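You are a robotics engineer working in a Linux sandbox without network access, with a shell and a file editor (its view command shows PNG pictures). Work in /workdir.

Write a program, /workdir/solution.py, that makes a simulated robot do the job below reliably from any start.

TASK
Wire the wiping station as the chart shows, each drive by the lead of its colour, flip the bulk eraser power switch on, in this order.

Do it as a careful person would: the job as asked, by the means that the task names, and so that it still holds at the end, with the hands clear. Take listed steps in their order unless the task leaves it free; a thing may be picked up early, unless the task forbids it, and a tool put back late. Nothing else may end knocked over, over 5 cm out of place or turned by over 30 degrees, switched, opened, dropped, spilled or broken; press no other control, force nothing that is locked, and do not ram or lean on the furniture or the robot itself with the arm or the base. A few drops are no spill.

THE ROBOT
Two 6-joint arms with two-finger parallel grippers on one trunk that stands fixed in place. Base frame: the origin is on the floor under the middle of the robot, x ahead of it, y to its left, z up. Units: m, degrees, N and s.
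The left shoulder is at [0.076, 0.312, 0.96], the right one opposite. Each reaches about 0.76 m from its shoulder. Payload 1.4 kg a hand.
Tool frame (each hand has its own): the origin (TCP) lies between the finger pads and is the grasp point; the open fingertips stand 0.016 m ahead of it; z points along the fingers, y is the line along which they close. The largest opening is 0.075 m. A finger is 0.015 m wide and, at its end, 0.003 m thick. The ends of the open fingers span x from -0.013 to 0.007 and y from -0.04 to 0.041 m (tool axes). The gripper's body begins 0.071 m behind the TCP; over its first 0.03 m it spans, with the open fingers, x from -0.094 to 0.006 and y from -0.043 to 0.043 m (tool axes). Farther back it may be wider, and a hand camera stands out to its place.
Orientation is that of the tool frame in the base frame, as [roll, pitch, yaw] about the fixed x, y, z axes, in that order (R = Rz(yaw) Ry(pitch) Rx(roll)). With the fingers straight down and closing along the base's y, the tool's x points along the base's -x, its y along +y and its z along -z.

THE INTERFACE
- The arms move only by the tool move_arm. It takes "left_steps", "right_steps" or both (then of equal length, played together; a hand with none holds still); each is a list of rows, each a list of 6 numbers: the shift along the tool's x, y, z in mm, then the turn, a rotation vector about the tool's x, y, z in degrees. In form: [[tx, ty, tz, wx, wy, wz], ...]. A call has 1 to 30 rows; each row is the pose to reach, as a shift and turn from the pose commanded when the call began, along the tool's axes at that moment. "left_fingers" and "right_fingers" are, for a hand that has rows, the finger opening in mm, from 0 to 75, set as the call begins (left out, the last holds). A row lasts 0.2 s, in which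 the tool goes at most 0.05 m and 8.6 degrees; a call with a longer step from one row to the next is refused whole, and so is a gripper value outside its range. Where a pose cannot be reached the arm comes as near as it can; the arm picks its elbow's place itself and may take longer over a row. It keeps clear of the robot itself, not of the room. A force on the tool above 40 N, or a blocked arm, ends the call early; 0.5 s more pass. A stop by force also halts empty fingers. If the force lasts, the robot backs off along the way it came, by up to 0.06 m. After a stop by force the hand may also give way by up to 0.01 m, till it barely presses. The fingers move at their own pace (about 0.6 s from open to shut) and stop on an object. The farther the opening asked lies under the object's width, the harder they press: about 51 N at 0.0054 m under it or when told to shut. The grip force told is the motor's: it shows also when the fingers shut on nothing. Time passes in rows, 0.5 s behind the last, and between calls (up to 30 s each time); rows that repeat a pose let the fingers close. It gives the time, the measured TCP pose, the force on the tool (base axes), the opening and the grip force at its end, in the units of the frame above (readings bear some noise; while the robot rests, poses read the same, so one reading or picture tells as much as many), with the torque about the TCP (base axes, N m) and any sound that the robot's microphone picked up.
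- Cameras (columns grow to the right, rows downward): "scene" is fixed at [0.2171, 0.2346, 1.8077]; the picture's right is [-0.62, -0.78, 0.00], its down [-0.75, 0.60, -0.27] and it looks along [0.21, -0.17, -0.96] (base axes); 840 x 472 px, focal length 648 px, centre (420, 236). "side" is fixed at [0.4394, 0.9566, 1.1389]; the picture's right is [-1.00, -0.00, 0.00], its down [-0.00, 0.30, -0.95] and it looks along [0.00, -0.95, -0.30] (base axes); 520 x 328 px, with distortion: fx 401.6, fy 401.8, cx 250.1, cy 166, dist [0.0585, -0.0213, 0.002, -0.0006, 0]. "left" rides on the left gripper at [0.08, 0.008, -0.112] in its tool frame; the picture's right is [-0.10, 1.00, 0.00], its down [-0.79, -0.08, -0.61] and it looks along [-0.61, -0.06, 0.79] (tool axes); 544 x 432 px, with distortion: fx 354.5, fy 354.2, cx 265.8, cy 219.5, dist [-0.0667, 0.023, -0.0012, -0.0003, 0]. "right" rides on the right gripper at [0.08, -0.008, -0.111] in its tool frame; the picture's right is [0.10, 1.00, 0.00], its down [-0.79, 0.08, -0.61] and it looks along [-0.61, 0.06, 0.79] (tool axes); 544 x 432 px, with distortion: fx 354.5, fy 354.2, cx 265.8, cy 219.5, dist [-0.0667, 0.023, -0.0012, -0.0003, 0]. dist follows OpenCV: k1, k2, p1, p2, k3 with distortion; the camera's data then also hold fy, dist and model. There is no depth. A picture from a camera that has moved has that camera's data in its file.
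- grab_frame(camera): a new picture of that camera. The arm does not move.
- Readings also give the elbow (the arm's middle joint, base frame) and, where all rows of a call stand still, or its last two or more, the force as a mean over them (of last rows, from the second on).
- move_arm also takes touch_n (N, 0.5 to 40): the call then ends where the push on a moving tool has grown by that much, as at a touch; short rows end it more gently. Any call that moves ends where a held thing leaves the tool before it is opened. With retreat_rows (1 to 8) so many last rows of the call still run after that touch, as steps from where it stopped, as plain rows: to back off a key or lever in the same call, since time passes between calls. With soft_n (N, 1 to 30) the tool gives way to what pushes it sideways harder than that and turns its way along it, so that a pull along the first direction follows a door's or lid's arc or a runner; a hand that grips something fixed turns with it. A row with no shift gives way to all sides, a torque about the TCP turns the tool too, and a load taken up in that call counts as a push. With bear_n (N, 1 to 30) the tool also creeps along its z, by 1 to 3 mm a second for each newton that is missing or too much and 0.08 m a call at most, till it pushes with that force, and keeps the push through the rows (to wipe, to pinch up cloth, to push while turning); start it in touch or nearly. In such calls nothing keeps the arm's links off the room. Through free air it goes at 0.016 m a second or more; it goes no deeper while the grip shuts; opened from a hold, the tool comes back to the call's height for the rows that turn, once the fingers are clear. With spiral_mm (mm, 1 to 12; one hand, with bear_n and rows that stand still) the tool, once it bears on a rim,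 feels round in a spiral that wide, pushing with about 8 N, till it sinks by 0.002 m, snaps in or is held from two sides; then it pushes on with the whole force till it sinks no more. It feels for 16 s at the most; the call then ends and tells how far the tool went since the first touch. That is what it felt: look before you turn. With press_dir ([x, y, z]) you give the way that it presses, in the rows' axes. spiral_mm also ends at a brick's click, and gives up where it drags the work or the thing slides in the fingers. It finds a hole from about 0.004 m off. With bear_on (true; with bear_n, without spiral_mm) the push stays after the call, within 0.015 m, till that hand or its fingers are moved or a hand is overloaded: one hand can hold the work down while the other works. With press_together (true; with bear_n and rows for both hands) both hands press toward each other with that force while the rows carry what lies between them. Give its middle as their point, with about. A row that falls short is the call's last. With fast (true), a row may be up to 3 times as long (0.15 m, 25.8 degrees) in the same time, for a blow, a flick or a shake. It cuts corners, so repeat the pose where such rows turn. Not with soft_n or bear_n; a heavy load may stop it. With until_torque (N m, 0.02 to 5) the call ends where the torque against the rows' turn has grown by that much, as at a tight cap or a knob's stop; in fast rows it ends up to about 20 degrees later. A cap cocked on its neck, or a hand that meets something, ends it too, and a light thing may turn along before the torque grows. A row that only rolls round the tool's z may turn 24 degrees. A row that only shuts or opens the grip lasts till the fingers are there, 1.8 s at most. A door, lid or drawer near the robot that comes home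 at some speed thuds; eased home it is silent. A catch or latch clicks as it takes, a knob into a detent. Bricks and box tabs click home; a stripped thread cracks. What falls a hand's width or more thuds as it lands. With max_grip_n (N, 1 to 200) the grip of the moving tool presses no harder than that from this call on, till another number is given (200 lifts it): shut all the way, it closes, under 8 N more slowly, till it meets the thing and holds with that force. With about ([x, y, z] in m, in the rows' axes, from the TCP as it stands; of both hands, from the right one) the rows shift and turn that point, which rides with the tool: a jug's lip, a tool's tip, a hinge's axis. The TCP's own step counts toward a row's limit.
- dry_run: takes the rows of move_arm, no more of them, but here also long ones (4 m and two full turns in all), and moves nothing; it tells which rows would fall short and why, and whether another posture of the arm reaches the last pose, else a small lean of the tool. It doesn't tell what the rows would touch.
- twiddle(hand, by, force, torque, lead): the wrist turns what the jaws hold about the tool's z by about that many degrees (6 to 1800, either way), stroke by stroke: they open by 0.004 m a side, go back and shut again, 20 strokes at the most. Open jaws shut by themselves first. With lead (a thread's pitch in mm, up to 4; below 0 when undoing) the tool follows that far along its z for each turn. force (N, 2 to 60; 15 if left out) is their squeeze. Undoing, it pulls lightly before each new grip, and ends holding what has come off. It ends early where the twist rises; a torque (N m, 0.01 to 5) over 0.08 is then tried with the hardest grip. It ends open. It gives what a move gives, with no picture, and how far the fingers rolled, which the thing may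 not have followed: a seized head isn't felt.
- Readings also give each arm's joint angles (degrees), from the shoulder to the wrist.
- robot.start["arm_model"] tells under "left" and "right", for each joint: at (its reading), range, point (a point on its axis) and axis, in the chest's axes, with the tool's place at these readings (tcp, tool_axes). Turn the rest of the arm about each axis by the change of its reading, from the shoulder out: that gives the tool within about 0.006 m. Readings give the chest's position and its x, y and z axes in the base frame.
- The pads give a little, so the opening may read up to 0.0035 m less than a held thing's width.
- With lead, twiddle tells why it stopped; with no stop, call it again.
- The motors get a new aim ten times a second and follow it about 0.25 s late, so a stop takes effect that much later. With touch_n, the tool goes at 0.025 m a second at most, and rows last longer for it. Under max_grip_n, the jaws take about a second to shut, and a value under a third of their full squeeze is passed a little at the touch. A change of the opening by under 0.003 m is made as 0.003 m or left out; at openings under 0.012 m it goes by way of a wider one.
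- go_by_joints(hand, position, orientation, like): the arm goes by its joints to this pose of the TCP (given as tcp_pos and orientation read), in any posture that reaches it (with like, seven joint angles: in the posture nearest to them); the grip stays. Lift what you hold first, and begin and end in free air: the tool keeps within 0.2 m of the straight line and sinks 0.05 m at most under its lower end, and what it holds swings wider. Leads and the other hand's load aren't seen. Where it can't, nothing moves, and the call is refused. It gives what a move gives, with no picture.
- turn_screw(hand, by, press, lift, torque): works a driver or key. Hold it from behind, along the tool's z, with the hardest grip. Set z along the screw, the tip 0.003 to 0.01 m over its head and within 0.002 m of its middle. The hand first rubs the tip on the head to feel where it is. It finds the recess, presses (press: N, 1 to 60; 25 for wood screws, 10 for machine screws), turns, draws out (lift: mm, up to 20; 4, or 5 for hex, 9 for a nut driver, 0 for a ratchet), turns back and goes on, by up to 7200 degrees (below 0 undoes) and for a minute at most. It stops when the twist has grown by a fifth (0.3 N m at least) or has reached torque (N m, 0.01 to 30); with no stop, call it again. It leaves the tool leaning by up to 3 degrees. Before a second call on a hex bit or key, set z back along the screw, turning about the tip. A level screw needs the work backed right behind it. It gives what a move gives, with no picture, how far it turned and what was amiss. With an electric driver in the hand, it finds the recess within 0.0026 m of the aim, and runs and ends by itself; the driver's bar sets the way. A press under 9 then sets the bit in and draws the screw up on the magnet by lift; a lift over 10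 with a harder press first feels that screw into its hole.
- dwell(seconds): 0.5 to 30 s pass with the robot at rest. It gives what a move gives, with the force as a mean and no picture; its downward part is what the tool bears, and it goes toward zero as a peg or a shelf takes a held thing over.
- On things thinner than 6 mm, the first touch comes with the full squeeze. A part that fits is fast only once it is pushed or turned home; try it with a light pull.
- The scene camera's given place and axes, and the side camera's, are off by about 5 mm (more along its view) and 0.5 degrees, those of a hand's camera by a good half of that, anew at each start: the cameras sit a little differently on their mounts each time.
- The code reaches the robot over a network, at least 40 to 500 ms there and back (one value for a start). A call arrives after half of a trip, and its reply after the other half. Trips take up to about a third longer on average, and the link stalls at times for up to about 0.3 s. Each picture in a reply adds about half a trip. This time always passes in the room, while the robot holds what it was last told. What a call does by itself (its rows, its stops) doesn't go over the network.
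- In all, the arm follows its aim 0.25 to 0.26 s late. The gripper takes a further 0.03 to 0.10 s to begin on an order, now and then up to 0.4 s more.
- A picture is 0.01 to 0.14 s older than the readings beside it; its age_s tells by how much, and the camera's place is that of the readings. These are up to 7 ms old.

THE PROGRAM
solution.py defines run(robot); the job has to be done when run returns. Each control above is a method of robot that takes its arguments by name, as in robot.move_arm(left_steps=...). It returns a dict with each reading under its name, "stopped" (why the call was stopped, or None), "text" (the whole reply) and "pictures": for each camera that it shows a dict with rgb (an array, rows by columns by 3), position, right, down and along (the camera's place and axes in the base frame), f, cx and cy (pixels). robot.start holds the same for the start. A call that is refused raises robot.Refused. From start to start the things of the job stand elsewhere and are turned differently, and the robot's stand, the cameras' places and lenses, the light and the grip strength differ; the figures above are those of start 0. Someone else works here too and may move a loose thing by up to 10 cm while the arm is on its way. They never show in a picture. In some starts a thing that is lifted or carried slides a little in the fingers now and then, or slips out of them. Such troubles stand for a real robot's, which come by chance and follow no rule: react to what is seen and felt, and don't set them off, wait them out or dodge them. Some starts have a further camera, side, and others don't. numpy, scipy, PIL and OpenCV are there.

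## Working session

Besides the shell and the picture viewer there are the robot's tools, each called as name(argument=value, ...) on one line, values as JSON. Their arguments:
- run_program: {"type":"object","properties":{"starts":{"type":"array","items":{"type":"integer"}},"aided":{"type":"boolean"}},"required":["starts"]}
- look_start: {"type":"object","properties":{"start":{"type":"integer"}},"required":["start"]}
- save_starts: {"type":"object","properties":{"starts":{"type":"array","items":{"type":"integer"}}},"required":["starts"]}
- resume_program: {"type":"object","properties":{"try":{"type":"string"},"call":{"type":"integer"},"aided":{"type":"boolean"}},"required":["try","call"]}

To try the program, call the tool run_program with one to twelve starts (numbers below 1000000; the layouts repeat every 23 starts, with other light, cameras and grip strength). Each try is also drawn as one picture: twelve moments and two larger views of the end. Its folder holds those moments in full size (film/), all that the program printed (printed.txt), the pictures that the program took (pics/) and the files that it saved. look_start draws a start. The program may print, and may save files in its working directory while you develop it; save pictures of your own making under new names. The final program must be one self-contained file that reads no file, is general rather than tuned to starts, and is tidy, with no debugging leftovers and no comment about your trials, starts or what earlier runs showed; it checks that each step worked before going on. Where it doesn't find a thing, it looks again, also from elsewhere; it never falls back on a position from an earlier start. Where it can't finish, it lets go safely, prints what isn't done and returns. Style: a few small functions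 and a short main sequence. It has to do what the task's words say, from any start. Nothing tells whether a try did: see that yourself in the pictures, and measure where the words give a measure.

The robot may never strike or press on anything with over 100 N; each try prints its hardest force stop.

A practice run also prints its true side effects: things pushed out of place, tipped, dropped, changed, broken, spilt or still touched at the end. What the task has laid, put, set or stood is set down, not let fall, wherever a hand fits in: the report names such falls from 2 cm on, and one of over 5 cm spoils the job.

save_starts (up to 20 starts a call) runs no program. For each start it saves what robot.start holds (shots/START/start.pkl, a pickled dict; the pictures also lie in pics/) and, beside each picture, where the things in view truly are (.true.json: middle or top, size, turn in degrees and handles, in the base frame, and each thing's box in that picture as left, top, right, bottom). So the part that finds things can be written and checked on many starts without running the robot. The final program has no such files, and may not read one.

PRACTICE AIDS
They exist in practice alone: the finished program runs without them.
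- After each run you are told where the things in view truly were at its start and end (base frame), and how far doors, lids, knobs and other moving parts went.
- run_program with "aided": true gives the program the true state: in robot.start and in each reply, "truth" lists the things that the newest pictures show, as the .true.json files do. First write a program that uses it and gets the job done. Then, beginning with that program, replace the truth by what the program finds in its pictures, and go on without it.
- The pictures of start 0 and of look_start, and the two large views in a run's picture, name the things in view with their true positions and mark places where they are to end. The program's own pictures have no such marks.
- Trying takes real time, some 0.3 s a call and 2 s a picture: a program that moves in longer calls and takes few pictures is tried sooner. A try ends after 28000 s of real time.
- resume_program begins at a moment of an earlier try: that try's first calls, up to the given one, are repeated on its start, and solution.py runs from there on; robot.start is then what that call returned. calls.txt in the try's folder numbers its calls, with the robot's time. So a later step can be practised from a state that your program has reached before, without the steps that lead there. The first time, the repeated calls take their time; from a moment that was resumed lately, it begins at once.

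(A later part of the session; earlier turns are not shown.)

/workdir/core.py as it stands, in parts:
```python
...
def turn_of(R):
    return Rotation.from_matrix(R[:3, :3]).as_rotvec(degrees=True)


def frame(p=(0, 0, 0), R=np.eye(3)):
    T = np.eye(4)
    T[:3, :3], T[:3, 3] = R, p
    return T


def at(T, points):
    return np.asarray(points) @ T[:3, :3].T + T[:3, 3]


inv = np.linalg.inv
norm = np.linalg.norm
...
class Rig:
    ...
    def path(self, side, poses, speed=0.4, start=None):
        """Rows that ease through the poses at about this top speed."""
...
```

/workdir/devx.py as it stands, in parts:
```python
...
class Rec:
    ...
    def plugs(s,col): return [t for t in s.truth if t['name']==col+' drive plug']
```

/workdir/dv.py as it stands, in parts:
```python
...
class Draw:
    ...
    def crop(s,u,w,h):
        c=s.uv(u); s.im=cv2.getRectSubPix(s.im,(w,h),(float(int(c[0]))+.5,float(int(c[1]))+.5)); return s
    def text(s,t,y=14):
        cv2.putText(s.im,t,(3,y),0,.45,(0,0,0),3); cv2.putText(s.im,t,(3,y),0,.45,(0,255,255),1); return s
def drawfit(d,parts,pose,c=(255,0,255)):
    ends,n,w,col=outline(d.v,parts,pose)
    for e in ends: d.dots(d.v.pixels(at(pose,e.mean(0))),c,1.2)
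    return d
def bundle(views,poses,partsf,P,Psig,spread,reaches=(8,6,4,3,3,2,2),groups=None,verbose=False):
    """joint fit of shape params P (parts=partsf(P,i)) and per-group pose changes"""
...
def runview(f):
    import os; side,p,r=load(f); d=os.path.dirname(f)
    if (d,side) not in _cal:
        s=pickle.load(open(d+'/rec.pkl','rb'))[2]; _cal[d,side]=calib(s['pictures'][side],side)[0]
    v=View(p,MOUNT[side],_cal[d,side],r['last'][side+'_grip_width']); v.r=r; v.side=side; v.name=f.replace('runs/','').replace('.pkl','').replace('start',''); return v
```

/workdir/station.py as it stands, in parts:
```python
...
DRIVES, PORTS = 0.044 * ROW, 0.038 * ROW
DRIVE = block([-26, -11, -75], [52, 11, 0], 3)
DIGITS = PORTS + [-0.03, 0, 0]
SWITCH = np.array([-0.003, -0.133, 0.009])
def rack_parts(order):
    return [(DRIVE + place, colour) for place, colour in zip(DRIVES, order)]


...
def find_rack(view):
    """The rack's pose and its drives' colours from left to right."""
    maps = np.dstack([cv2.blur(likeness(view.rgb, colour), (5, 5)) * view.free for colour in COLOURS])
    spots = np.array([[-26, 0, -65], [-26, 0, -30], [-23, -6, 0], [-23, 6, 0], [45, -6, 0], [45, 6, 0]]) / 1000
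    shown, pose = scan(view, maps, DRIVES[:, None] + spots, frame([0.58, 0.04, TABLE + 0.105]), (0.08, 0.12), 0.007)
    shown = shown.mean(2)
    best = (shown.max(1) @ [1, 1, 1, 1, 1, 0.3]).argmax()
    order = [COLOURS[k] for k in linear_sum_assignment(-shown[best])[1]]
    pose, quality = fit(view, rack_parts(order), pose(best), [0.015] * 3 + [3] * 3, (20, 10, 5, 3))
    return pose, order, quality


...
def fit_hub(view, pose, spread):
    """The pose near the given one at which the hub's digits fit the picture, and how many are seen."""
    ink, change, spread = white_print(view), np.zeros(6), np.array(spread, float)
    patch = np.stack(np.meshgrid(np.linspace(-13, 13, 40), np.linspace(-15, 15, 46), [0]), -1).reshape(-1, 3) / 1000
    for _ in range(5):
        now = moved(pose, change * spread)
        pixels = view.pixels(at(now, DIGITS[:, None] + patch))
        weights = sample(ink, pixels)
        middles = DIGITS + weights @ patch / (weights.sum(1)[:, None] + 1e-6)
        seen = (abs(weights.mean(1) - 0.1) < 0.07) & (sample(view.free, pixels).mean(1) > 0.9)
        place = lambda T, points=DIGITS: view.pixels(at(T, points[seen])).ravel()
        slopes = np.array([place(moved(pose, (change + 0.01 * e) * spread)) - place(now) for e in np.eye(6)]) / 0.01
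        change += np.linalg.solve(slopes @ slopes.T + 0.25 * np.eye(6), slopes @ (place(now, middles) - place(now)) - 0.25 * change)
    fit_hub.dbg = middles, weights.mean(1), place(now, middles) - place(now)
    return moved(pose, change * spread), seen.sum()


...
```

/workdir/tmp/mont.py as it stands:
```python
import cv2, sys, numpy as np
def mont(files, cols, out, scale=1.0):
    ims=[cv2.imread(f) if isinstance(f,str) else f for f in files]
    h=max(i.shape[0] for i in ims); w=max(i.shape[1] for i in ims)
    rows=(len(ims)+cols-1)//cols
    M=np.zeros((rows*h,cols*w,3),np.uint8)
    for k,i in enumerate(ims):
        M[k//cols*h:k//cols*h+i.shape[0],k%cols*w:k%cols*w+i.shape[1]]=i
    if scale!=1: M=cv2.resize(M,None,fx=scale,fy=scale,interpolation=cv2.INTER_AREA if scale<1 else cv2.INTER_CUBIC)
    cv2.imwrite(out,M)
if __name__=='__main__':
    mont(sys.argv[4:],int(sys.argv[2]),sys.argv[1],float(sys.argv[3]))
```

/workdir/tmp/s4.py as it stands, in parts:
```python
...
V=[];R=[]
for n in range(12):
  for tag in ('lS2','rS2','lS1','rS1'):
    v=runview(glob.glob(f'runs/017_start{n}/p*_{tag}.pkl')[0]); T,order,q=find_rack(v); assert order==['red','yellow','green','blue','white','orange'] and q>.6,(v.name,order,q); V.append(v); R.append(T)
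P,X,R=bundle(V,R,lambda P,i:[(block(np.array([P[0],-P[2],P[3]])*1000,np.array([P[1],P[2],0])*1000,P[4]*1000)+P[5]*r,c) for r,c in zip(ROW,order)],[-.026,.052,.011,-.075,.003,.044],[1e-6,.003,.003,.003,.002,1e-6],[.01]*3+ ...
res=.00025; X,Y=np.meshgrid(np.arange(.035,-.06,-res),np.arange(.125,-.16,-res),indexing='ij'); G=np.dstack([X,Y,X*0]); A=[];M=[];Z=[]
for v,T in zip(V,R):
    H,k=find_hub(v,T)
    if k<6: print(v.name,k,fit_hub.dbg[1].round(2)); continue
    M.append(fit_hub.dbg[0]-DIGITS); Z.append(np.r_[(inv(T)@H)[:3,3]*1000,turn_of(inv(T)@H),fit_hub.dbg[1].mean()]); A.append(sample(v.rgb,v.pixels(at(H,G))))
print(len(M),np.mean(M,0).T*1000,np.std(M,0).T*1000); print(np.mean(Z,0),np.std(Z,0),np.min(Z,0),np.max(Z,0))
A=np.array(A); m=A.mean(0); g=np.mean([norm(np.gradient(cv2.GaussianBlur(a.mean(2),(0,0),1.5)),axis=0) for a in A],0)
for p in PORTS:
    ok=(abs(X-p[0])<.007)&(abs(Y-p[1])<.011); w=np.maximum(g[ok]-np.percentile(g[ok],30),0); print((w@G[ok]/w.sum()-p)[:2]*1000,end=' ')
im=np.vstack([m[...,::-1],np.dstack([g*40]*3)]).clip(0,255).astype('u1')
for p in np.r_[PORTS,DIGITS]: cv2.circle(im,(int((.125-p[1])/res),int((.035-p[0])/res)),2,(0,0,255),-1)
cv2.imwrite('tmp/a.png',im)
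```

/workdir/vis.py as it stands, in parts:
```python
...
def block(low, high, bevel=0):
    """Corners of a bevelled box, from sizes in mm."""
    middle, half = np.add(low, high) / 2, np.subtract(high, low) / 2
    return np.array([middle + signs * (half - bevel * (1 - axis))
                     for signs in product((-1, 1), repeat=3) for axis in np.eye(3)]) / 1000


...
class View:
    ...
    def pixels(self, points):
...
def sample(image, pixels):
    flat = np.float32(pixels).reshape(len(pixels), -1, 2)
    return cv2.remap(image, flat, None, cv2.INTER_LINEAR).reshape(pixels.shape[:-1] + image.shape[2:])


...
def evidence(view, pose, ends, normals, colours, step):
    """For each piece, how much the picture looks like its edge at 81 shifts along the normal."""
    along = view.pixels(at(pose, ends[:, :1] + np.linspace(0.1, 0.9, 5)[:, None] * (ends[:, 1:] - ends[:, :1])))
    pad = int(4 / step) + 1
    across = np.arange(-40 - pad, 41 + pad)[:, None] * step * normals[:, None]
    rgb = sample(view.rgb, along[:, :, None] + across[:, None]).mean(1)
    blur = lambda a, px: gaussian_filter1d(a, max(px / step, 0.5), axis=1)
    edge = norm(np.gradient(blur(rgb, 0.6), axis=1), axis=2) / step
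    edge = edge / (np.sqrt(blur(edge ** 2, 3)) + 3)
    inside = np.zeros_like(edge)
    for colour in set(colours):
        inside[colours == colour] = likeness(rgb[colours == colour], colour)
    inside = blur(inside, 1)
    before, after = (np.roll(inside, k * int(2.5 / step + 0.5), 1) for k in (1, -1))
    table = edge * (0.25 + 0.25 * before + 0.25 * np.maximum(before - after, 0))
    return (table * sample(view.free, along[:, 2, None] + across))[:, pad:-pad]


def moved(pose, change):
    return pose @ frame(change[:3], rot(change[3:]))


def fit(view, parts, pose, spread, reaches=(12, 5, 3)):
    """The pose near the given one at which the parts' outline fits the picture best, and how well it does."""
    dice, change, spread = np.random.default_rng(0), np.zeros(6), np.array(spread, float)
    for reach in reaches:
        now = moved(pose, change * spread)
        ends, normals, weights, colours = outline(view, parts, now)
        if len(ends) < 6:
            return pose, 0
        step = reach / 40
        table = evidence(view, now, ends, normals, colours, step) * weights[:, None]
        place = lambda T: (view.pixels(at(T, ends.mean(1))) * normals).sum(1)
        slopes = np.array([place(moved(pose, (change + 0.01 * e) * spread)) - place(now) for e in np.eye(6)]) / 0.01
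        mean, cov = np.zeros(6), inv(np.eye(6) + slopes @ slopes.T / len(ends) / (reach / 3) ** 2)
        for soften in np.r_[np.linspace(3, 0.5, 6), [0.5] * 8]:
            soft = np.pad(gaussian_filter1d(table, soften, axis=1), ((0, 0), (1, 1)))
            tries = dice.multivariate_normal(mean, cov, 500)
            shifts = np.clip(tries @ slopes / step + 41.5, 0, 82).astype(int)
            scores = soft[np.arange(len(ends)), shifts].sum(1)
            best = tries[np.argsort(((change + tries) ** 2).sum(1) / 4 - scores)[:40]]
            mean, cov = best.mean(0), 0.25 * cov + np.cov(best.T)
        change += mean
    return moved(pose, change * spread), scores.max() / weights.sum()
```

View /workdir/tmp/a.png

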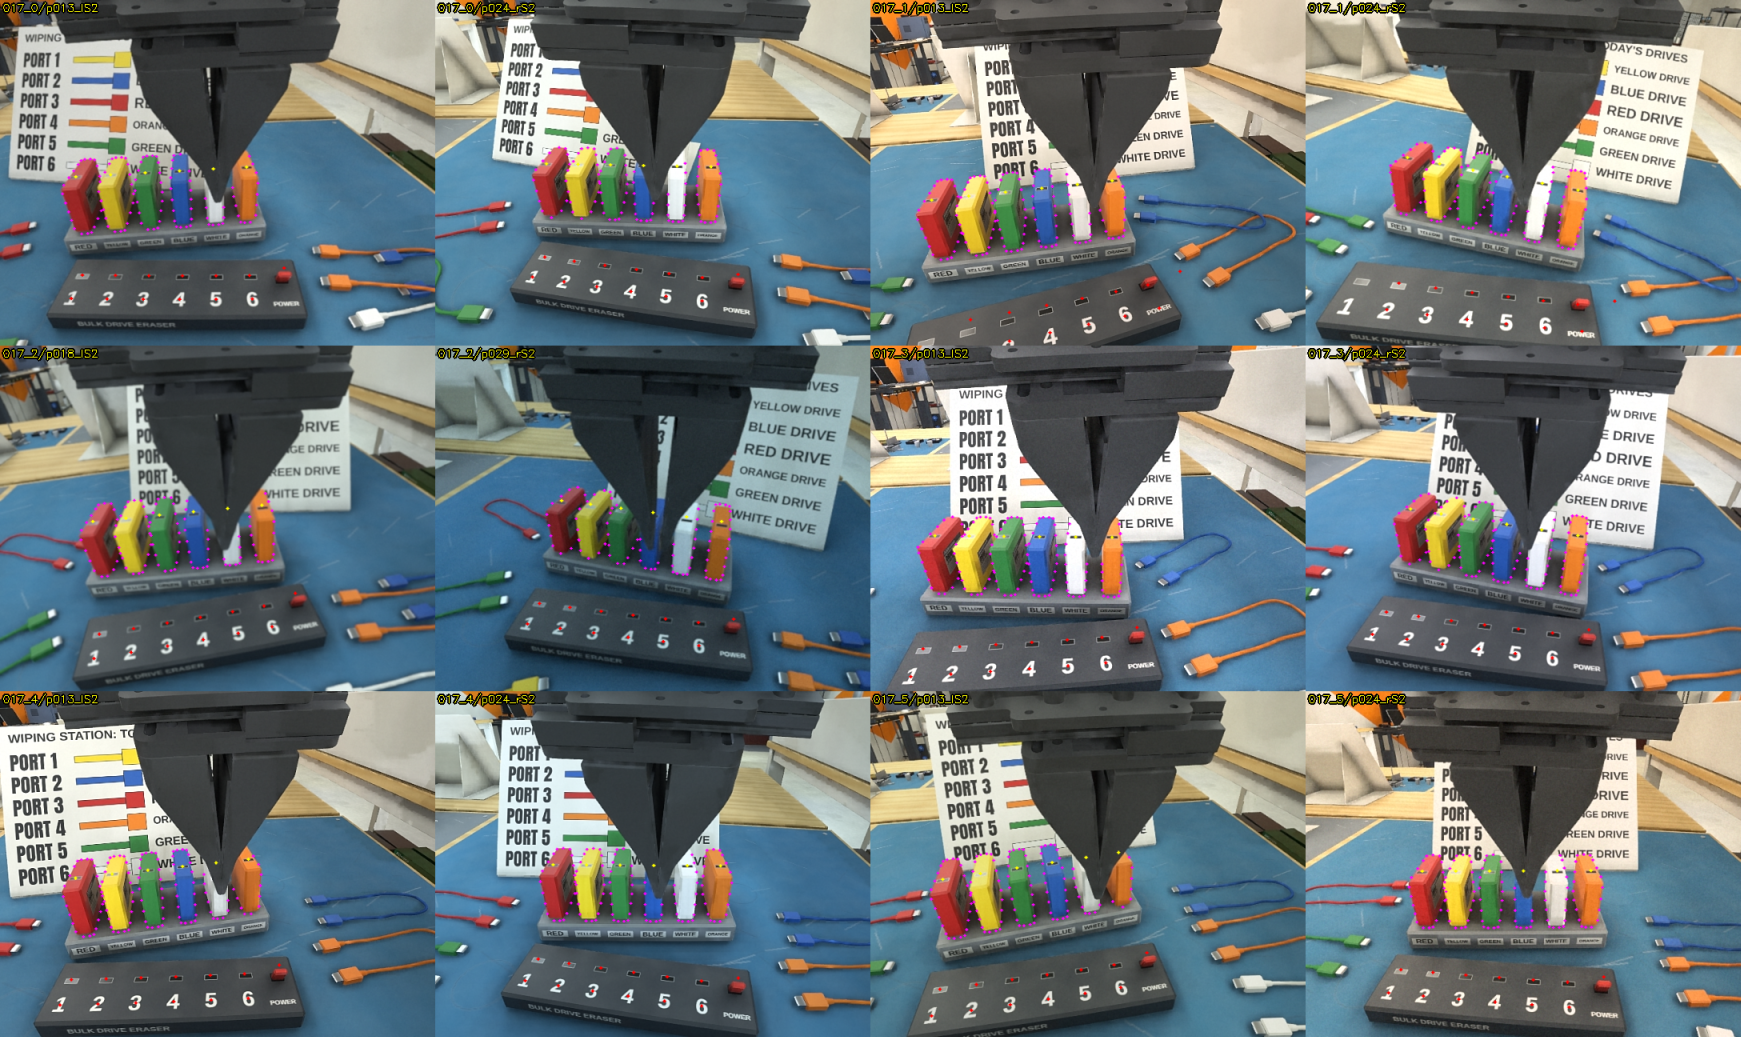

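```bash
cd /workdir && python - <<'EOF'
s=open('tmp/s4.py').read()
s=s.replace("; assert order==['red','yellow','green','blue','white','orange'] and q>.6,(v.name,order,q); V.append(v); R.append(T)","\n    if ''.join(c[0] for c in order)!='rygbwo' or q<.6: print('skip',v.name,order,q); continue\n    V.append(v); R.append(T)\norder=['red','yellow','green','blue','white','orange']")
open('tmp/s4.py','w').write(s)
EOF
python tmp/s4.py
```

```text
skip 017_3/p015_lS1 ['red', 'yellow', 'green', 'blue', 'orange', 'white'] 0.4121723468832806
skip 017_5/p026_rS1 ['red', 'yellow', 'green', 'blue', 'orange', 'white'] 0.41615299105476367
4 5185 0.3 [-26.    51.62  11.   -72.19   2.85  44.  ]
3 5096 0.22 [-26.    51.58  11.02 -70.8    2.71  44.  ]
2 5012 0.1 [-26.    51.59  11.03 -70.44   2.68  44.  ]
2 4988 0.1 [-26.    51.6   11.03 -70.26   2.65  44.  ]
017_1/p013_lS2 2 [0.   0.   0.05 0.14 0.15 0.15]
017_1/p015_lS1 4 [0.01 0.1  0.12 0.13 0.14 0.15]
017_1/p026_rS1 4 [0.   0.12 0.12 0.13 0.15 0.15]
017_2/p018_lS2 4 [0.1  0.14 0.15 0.16 0.17 0.17]
017_3/p026_rS1 5 [0.08 0.12 0.13 0.13 0.15 0.16]
017_7/p013_lS2 3 [0.   0.06 0.13 0.14 0.15 0.16]
017_7/p015_lS1 1 [0.   0.01 0.   0.04 0.13 0.15]
017_7/p026_rS1 5 [0.   0.12 0.13 0.13 0.15 0.16]
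017_8/p026_rS1 5 [0.06 0.12 0.12 0.13 0.15 0.15]
017_9/p013_lS2 5 [0.05 0.13 0.13 0.14 0.15 0.16]
017_9/p015_lS1 3 [0.   0.06 0.13 0.13 0.15 0.15]
017_9/p026_rS1 5 [0.   0.12 0.12 0.12 0.15 0.16]
017_10/p015_lS1 3 [0.   0.08 0.14 0.14 0.16 0.17]
017_10/p026_rS1 5 [0.01 0.13 0.12 0.13 0.15 0.15]
017_11/p018_lS2 2 [0.   0.   0.06 0.14 0.15 0.15]
017_11/p020_lS1 1 [0.   0.   0.   0.03 0.13 0.15]
017_11/p031_rS1 2 [0.   0.09 0.11 0.13 0.14 0.15]
29 [[-0.1827  0.1466  0.2063 -0.008   0.2411 -0.4339]
 [ 0.1164  0.1969 -0.2139 -0.498   0.2209  0.3538]
 [ 0.      0.      0.      0.      0.      0.    ]] [[0.0521 0.085  0.0585 0.0431 0.0581 0.0829]
 [0.0843 0.0456 0.0643 0.1061 0.1636 0.2427]
 [0.     0.     0.     0.     0.     0.    ]]
[-104.0176   12.2468  -77.0476    0.2385   -0.0108   -2.0482    0.1347] [ 6.0242 11.5792  0.9751  0.0876  0.0158  5.7955  0.0041] [-120.0201   -5.2567  -78.9933    0.1479   -0.0447   -8.708     0.1241] [-93.6871  28.5252 -75.5338   0.4207   0.0237   8.6886   0.1436]
[-1.2081 -0.2126] [-1.4402 -0.139 ] [-1.5645  0.0415] [-1.7294 -0.0817] [-1.8675 -0.2767] [-2.096  -0.2624] 
```

View /workdir/tmp/a.png

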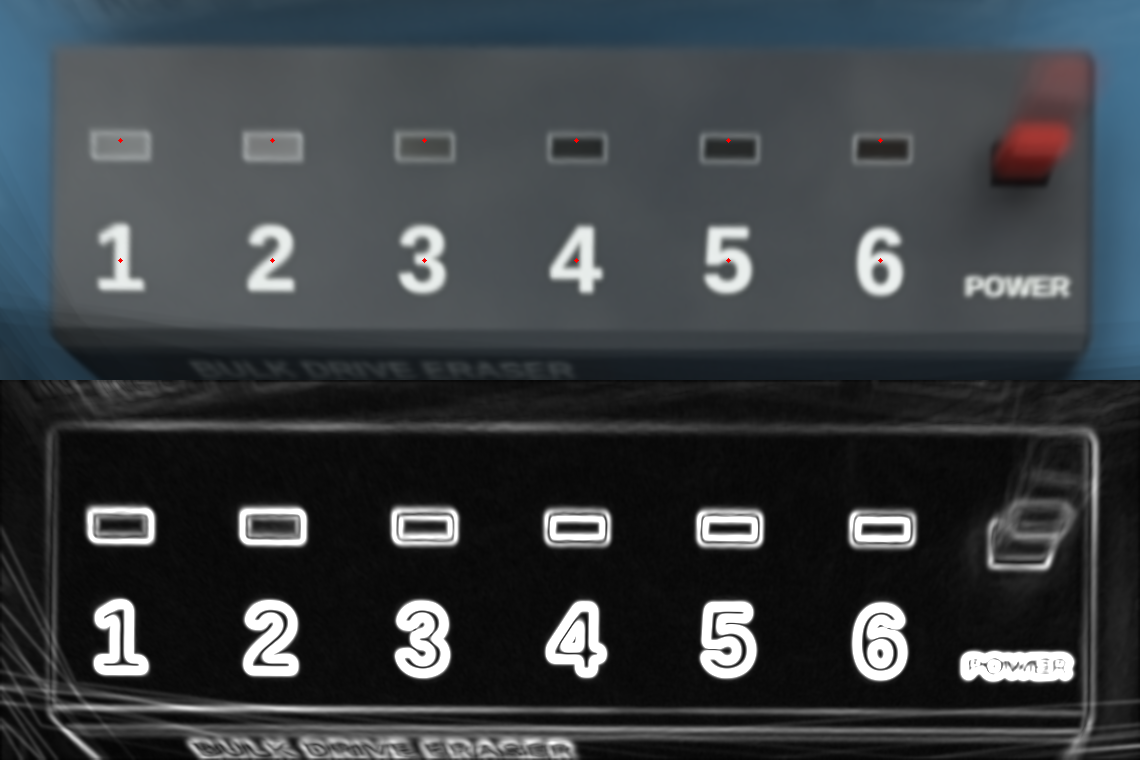

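```bash
cd /workdir && python - <<'EOF'
s=open('station.py').read()
s=s.replace("DRIVE = block([-26, -11, -75], [52, 11, 0], 3)","DRIVE = block([-26, -11, -70], [51.6, 11, 0], 2.6)")
s=s.replace("DIGITS = PORTS + [-0.03, 0, 0]","DIGITS = PORTS + np.transpose([[-29, -28.4, -28.2, -28.3, -27.9, -28.3], [0.1, 0.2, -0.2, -0.5, 0.2, 0.4], [0] * 6]) / 1000")
s=s.replace("abs(weights.mean(1) - 0.1) < 0.07","abs(weights.mean(1) - 0.15) < 0.055").replace("-0.076]","-0.077]").replace("[-26, 0, -65]","[-26, 0, -60]")
open('station.py','w').write(s)
s=open('tmp/s4.py').read()
s=s.replace("if k<6: print(v.name,k,fit_hub.dbg[1].round(2)); continue","if k<6: continue")
s+='''
print()
for n in range(12):
  for tag in ('lrack','rrack'):
    v=runview(glob.glob(f'runs/017_start{n}/p*_{tag}.pkl')[0]); T0=find_rack(runview(glob.glob(f'runs/017_start{n}/p*_{tag[0]}S2.pkl')[0]))[0]
    T,q=fit(v,rack_parts(order),T0,[.008]*3+[2]*3,(30,12,5,3)); print(v.name,round(q,2),((T[:3,3]-T0[:3,3])*1000).round(1),turn_of(inv(T0)@T).round(1))
    V.append(v); R.append(T)
X,Y=np.meshgrid(np.arange(.06,-.035,-res),np.arange(.02,-.02,-res),indexing='ij'); G=np.dstack([X,Y,X*0]); out=[]
for sel in (slice(0,-24),slice(-24,None)):
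  row=[]
  for p in DRIVES:
    A=[sample(v.rgb,v.pixels(at(T,G+p))) for v,T in zip(V[sel],R[sel]) if sample(v.free,v.pixels(at(T,G+p)))[150:300].min()>.5]
    m=np.mean(A,0); g=np.mean([norm(np.gradient(cv2.GaussianBlur(a.max(2),(0,0),1.5)),axis=0) for a in A],0)
    ok=(abs(X)<.008)&(abs(Y)<.009); w=np.maximum(g[ok]-np.percentile(g[ok],30),0); print((w@G[ok]/w.sum())[:2]*1000,end=' ')
    m=m[...,::-1].astype('u1').copy(); cv2.circle(m,(80,240),2,(255,0,255),-1); row.append(m)
  out.append(np.hstack(row)); print()
cv2.imwrite('tmp/a.png',np.vstack(out))
'''
open('tmp/s4.py','w').write(s)
EOF
python tmp/s4.py
```

```text
skip 017_3/p015_lS1 ['red', 'yellow', 'green', 'blue', 'orange', 'white'] 0.8013819878146928
skip 017_5/p026_rS1 ['red', 'yellow', 'green', 'blue', 'orange', 'white'] 0.42077421251100117
skip 017_7/p026_rS1 ['red', 'yellow', 'green', 'blue', 'white', 'orange'] 0.41937789407928866
4 5089 0.3 [-26.    52.12  10.98 -72.73   3.15  44.  ]
3 5039 0.22 [-26.    51.79  11.02 -70.92   2.86  44.  ]
2 4949 0.1 [-26.    51.7   11.03 -70.5    2.77  44.  ]
2 4909 0.1 [-26.    51.66  11.03 -70.32   2.71  44.  ]
26 [[ 0.063  -0.057  -0.0247  0.0326  0.0467 -0.0476]
 [ 0.0949 -0.0161 -0.0584 -0.047   0.0177  0.0281]
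 [ 0.      0.      0.      0.      0.      0.    ]] [[0.0533 0.0815 0.051  0.0397 0.0529 0.0485]
 [0.0338 0.0313 0.0302 0.0313 0.0309 0.0292]
 [0.     0.     0.     0.     0.     0.    ]]
[-105.7944   10.7389  -76.3085    0.04      0.0031   -1.6135    0.1355] [ 6.219  11.9026  0.5638  0.0241  0.0046  6.1724  0.0042] [-122.0506   -5.8149  -77.5859    0.0084   -0.0048   -9.0621    0.1288] [-95.4531  28.1747 -75.049    0.1092   0.0133   8.3567   0.1478]
[-0.0464  0.0012] [-0.1532  0.0509] [-0.1289  0.1973] [-0.1709  0.0211] [-0.1686 -0.0263] [-0.2912  0.0909] 
017_0/p017_lrack 1.03 [-2.6 -2.6 -3.2] [ 0.3 -0.1  0.1]
017_0/p028_rrack 1.05 [-4.3 -6.8 -7.5] [-1.5  0.3 -1.5]
017_1/p017_lrack 1.11 [3.4 1.2 4.1] [ 0.9 -0.6 -0.9]
017_1/p028_rrack 0.56 [ 4.4 12.4  7.5] [ 0.8 -1.1  3.8]
017_2/p022_lrack 0.94 [-2.2  6.1  6.4] [ 0.8 -1.  -1.1]
017_2/p033_rrack 0.9 [-1.8  8.2  0.7] [0.8 0.2 0.2]
017_3/p017_lrack 1.1 [-0.5 -0.8  0.2] [0.6 0.2 0.1]
017_3/p028_rrack 1.06 [-0.6 -2.4  2.1] [-0.9 -0.8  0.5]
017_4/p017_lrack 1.09 [-0.5 -0.7 -1. ] [ 0.8  0.  -0.1]
017_4/p028_rrack 1.03 [-0.8 -1.7 -0.3] [-1.1 -0.3  0.3]
017_5/p017_lrack 1.07 [-3.5  0.8 -1.4] [0.7 0.2 0.5]
017_5/p028_rrack 0.96 [ 0.5  6.9 -0.1] [-0.2  0.   0.2]
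017_6/p017_lrack 0.95 [-3.1  1.4 -0.4] [ 0.7 -0.9  0.1]
017_6/p028_rrack 0.89 [-0.3  4.3 -0.9] [-0.1 -0.3 -0.2]
017_7/p017_lrack 1.13 [ 1.1 -7.8  0.2] [-0.5  0.  -0.3]
017_7/p028_rrack 1.06 [ -5.6 -15.   -0.9] [-2.5 -1.2 -0.2]
017_8/p017_lrack 0.33 [-1.7 -2.5  4.2] [-2.3  2.  -0.2]
017_8/p028_rrack 1.06 [-5.2 -9.4 -1.9] [-1.6 -0.7 -0.6]
017_9/p017_lrack 0.42 [-2.   3.5 -3.6] [-1.5  1.1 -0.7]
017_9/p028_rrack 0.93 [0.6 5.2 6.1] [ 0.1 -1.2  1.5]
017_10/p017_lrack 0.97 [ -1.6 -11.7  -5.3] [-0.9  0.7  0.5]
017_10/p028_rrack 0.92 [-2.8 -2.2 -6.9] [-1.1  0.4 -1.2]
017_11/p022_lrack 1.05 [-3.3  4.9 -1.5] [ 1.2 -0.3  0.6]
017_11/p033_rrack 1.07 [-5.4 -4.6 -6. ] [-1.3  0.  -1.4]
[-0.0262  2.2082] [-0.2918  2.4909] [-0.3154  0.907 ] [-0.4883  0.0438] 
numpy/_core/fromnumeric.py:3860: RuntimeWarning: Mean of empty slice.
  return _methods._mean(a, axis=axis, dtype=dtype,
numpy/_core/_methods.py:144: RuntimeWarning: invalid value encountered in scalar divide
  ret = ret.dtype.type(ret / rcount)
Traceback (most recent call last):
  File "/workdir/tmp/s4.py", line 39, in <module>
    ok=(abs(X)<.008)&(abs(Y)<.009); w=np.maximum(g[ok]-np.percentile(g[ok],30),0); print((w@G[ok]/w.sum())[:2]*1000,end=' ')
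                                                 ~^^^^
IndexError: invalid index to scalar variable.
```

```bash
cd /workdir && python - <<'EOF'
s=open('vis.py').read()
s=s.replace("""    table = edge * (0.25 + 0.25 * before + 0.25 * np.maximum(before - after, 0))
""","""    region = -gaussian_filter1d(inside, 8, axis=1, order=1) * 20
    table = edge * (0.25 + 0.25 * before + 0.25 * np.maximum(before - after, 0)) + region * min(2 * step, 1)
""")
s=s.replace("pad = int(4 / step) + 1","pad = max(int(4 / step), 20)")
s=s.replace("np.linspace(3, 0.5, 6), [0.5] * 8","np.linspace(4, 0.5, 8), [0.5] * 6")
open('vis.py','w').write(s)
EOF
cat > tmp/s5.py <<'EOF'
import sys; sys.path.insert(0,'/workdir')
from dv import *
from station import *
order=['red','yellow','green','blue','white','orange']; rng=np.random.default_rng(0); bad=0; t=time.time(); Q=[]; V=[];R=[]
for n in range(12):
  for tag in ('lrack','rrack'):
    v=runview(glob.glob(f'runs/017_start{n}/p*_{tag}.pkl')[0]); T0=find_rack(runview(glob.glob(f'runs/017_start{n}/p*_{tag[0]}S2.pkl')[0]))[0]
    F=[fit(v,rack_parts(order),moved(T0,rng.standard_normal(6)*([.003]*3+[1]*3)),[.008]*3+[2]*3,(40,20,8,3)) for k in range(6)]
    T,q=max(F,key=lambda f:f[1]); E=np.array([(inv(T)@f[0])[:3,3]*1000 for f in F]); ok=norm(E,axis=1)<2; bad+=(~ok).sum(); Q.append(E[ok].std(0)); V.append(v); R.append(T)
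    if not ok.all() or q<.85: print(v.name,np.round([f[1] for f in F],2),norm(E,axis=1).round(1))
print('bad',bad,'of',24*6,np.mean(Q,0),time.time()-t)
res=.00025; X,Y=np.meshgrid(np.arange(.06,-.035,-res),np.arange(.02,-.02,-res),indexing='ij'); G=np.dstack([X,Y,X*0]); row=[]
for p in DRIVES:
    A=[sample(v.rgb,v.pixels(at(T,G+p))) for v,T in zip(V,R) if sample(v.free,v.pixels(at(T,G+p)))[150:300].min()>.5]
    m=np.mean(A,0); g=np.mean([norm(np.gradient(cv2.GaussianBlur(a.max(2),(0,0),1.5)),axis=0) for a in A],0)
    ok=(abs(X)<.008)&(abs(Y)<.009); w=np.maximum(g[ok]-np.percentile(g[ok],30),0); print(len(A),(w@G[ok]/w.sum())[:2]*1000,end=' ')
    m=m[...,::-1].astype('u1').copy(); cv2.circle(m,(80,240),2,(255,0,255),-1); row.append(m)
cv2.imwrite('tmp/a.png',np.hstack(row))
EOF
python tmp/s5.py
```

```text
bad 0 of 144 [0.0096 0.0037 0.0053] 12.25780725479126
7 [0.0313 1.1608] 12 [-0.3631  0.4004] 12 [-0.2737 -0.1096] 18 [-0.1608  0.368 ] 22 [-0.1925  0.2489] 12 [-0.2359 -0.1158] 
```

View /workdir/tmp/a.png

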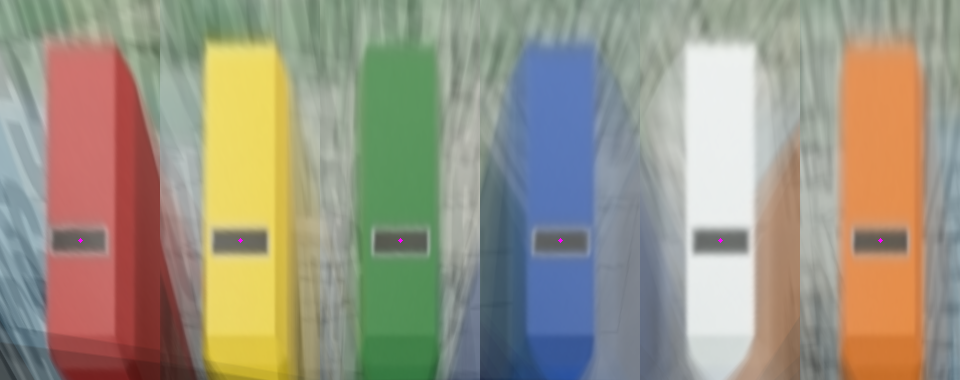

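```bash
cd /workdir
cat > tmp/p1.py <<'EOF'
import sys; sys.path.insert(0,'/workdir')
from dv import *
COL={1:'yellow',3:'blue',4:'white',6:'red'}
def plugdata(pats=('v0','v1','b','c')):
    out=[]
    for n,col in COL.items():
        for f in sorted(glob.glob(f'runs/016_start{n}/p*_[lr][12]*.pkl')):
            if not any(f.endswith(p+'.pkl') for p in pats): continue
            v=runview(f); tr=v.r['truth']; tr=tr['things'] if isinstance(tr,dict) else tr
            P=[t for t in tr if t['name']==col+' drive plug']
            if not P: continue
            t=min(P,key=lambda t:norm(t['centre']-v.hand[:3,3]))
            if norm(t['centre']-v.hand[:3,3])>.1: continue
            v.t=t; v.col=col; d=t['centre']-v.eye[:3,3]; v.rel=(t['yaw']-90-np.degrees(np.arctan2(d[1],d[0]))+90)%180-90; out.append(v)
    return out
if __name__=='__main__':
    V=plugdata(); print(len(V))
    mont([Draw(v,2,.75).crop(v.pixels(np.array(v.t['centre'])),170,300).text(v.name[4:]).text(f'{v.rel:.0f}',30).im for v in V][:50],10,'tmp/a.png',1)
EOF
python tmp/p1.py
```

```text
41
```

View /workdir/tmp/a.png

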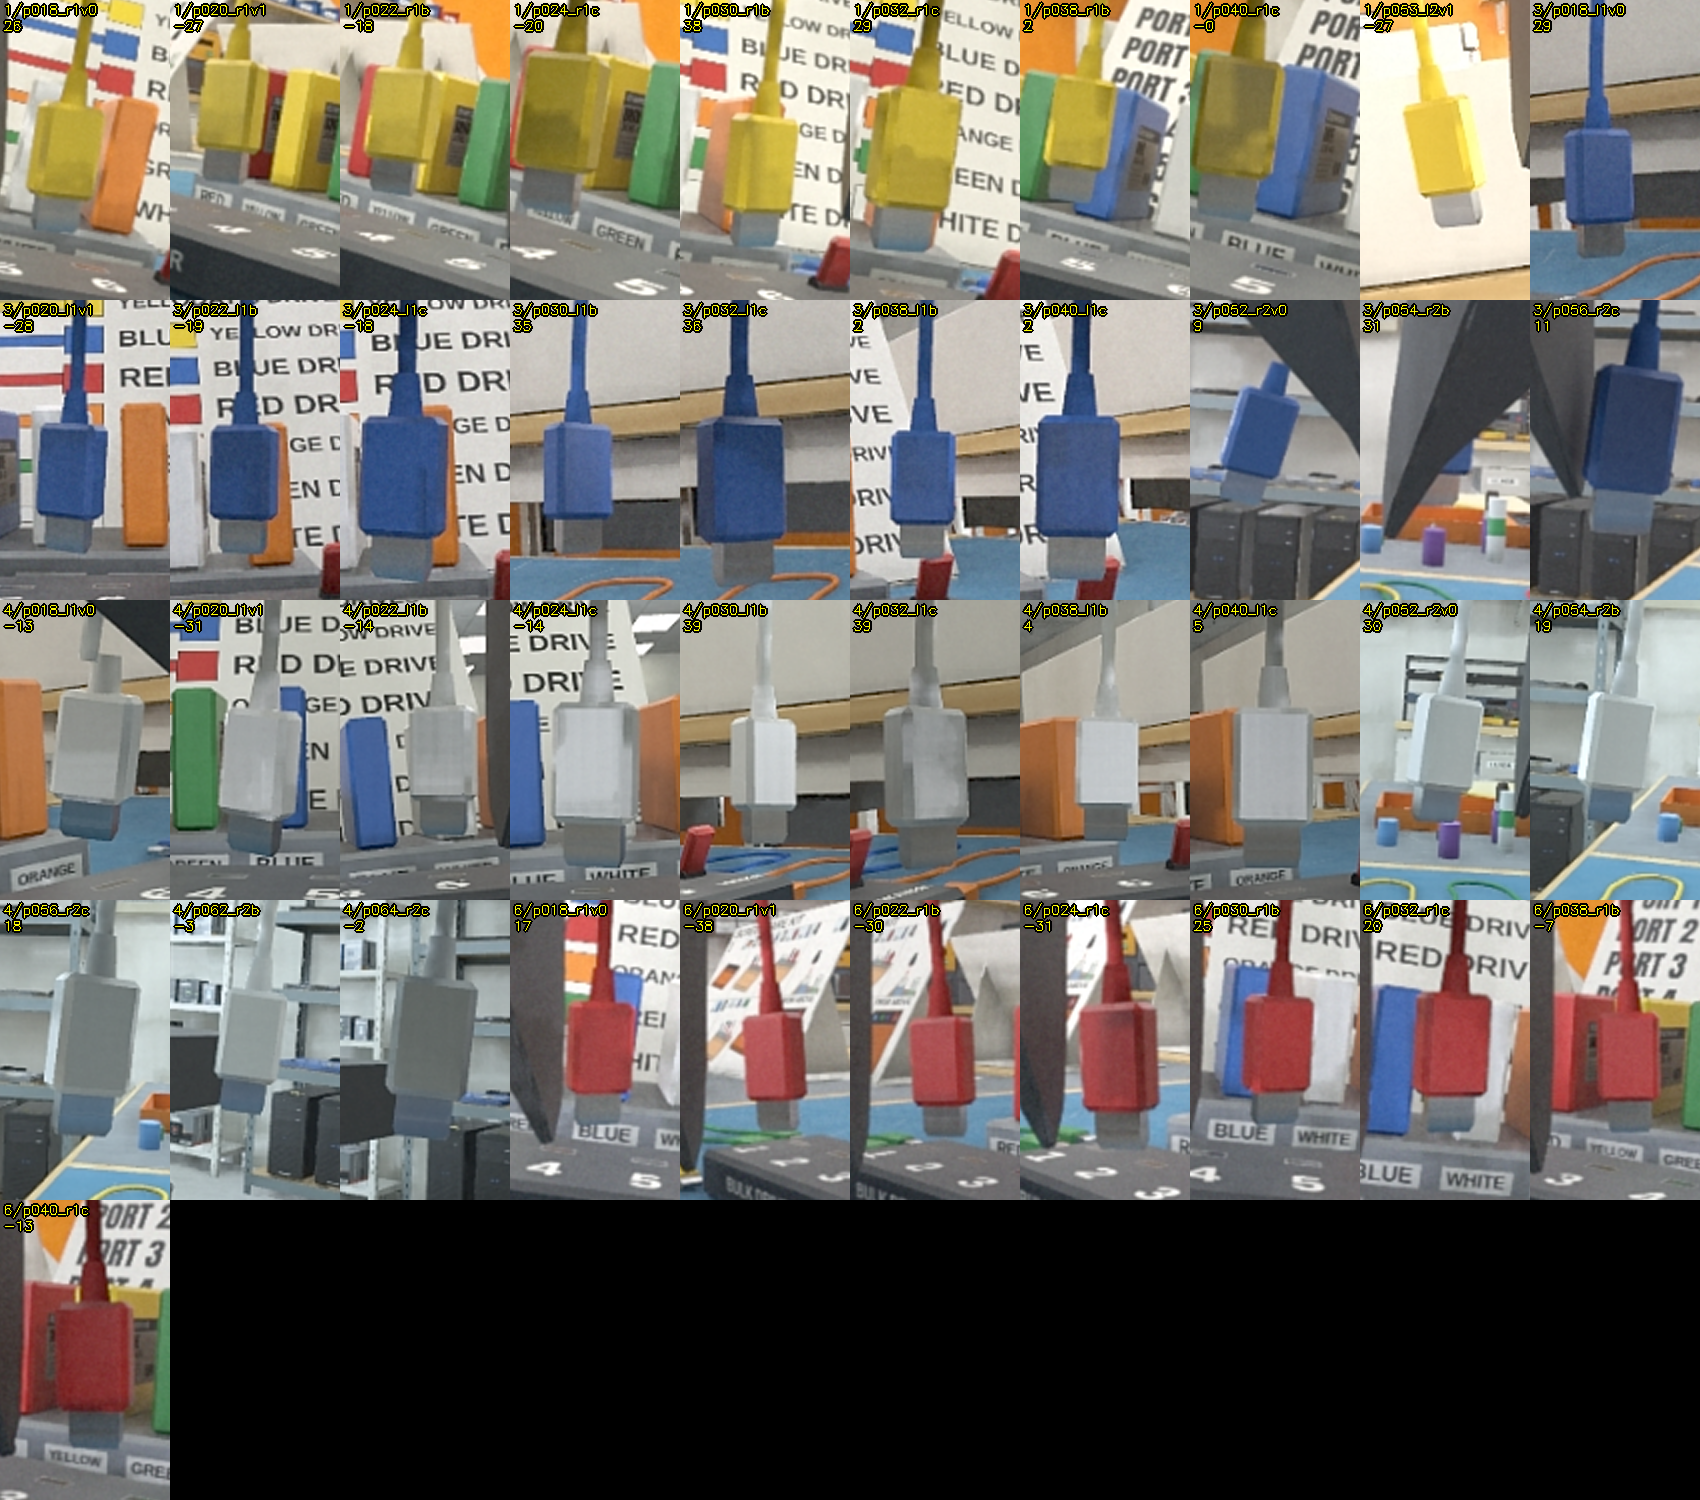

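```bash
cd /workdir && cat > tmp/p2.py <<'EOF'
import sys; sys.path.insert(0,'/workdir'); sys.path.insert(0,'/workdir/tmp')
from p1 import *
def cone(z0,r0,z1,r1): 
    a=np.radians(np.arange(0,360,30)); return np.array([[r*np.cos(t),r*np.sin(t),z] for z,r in ((z0,r0),(z1,r1)) for t in a])/1000
def parts(P,col):
    P=np.array(P)*1000
    return [(block([-P[0],-P[1],P[2]],[P[0],P[1],P[3]],P[4]),col),(block([-P[5],-P[6],P[7]],[P[5],P[6],P[2]+2],P[8]),'metal'),(cone(P[3],P[9],P[10],P[11]),col),(cone(P[10],P[12],38,P[12]),col)]
P=np.array([5,8.5,-12.5,11.5,1.5,2.25,6,-21.5,.7,3.5,21.5,2.5,1.75])/1000
V=[v for v in plugdata() if v.name not in('016_3/p054_r2b','016_4/p018_l1v0','016_3/p052_r2v0')]; Ts=[]; keep=[]
for v in V:
    T0=frame(v.t['centre'],rot(0,0,v.t['yaw']-90)); best=(None,0)
    for dy in (-.012,0,.012):
      for dz in (-.012,0,.012):
        T,q=fit(v,parts(P,v.col),frame(v.hand[:3,1]*dy+[0,0,dz])@T0,[.006]*3+[5,5,1],(25,10,4))
        if q>best[1]: best=T,q
    Ts.append(best[0]); v.q=best[1]
print(np.round([v.q for v in V],2))
P,X,Ts=bundle(V,Ts,lambda P,i:parts(P,V[i].col),P,[1e-3,1e-5,1e-3,1e-3,1e-3,1e-3,1e-3,1e-5,1e-3,1e-3,1e-3,1e-3,1e-3],[.004]*3+[3,3,2],(3,3,2,2,2,2),verbose=True)
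pickle.dump(({v.name:T for v,T in zip(V,Ts)},P),open('tmp/plugs.pkl','wb'))
mont([drawfit(Draw(v,2,.75),parts(P,v.col),T).crop(v.pixels(T[:3,3]),170,300).text(v.name[4:]).text(f'{v.q:.2f}',30).im for v,T in zip(V,Ts)],10,'tmp/a.png',1)
EOF
python tmp/p2.py
```

```text
[1.06 0.95 0.91 0.91 1.01 1.09 1.09 1.08 1.07 1.2  1.22 1.21 1.08 1.18 1.1  1.39 1.37 1.2  0.82 0.59 0.72 0.9  0.66 0.93 0.47 0.71 0.66 0.45 0.69 0.49 1.16 1.25 1.15
 1.15 1.21 1.24 1.05 1.02]
3 1190 0.3 [  4.92   8.5  -12.54  11.71   1.55   2.52   5.96 -21.5    0.44   3.7   21.51   2.56   1.84]
3 1196 0.22 [  4.9    8.5  -12.56  11.8    1.59   2.69   5.95 -21.5    0.47   3.75  21.51   2.6    1.87]
2 1194 0.15 [  4.89   8.5  -12.62  11.8    1.62   2.68   5.95 -21.5    0.44   3.76  21.51   2.6    1.87]
2 1193 0.15 [  4.87   8.5  -12.63  11.84   1.63   2.69   5.95 -21.5    0.46   3.76  21.51   2.59   1.87]
2 1194 0.15 [  4.87   8.5  -12.64  11.87   1.63   2.71   5.96 -21.5    0.47   3.76  21.51   2.59   1.87]
2 1194 0.15 [  4.87   8.5  -12.65  11.89   1.64   2.71   5.95 -21.5    0.47   3.76  21.51   2.59   1.88]
```

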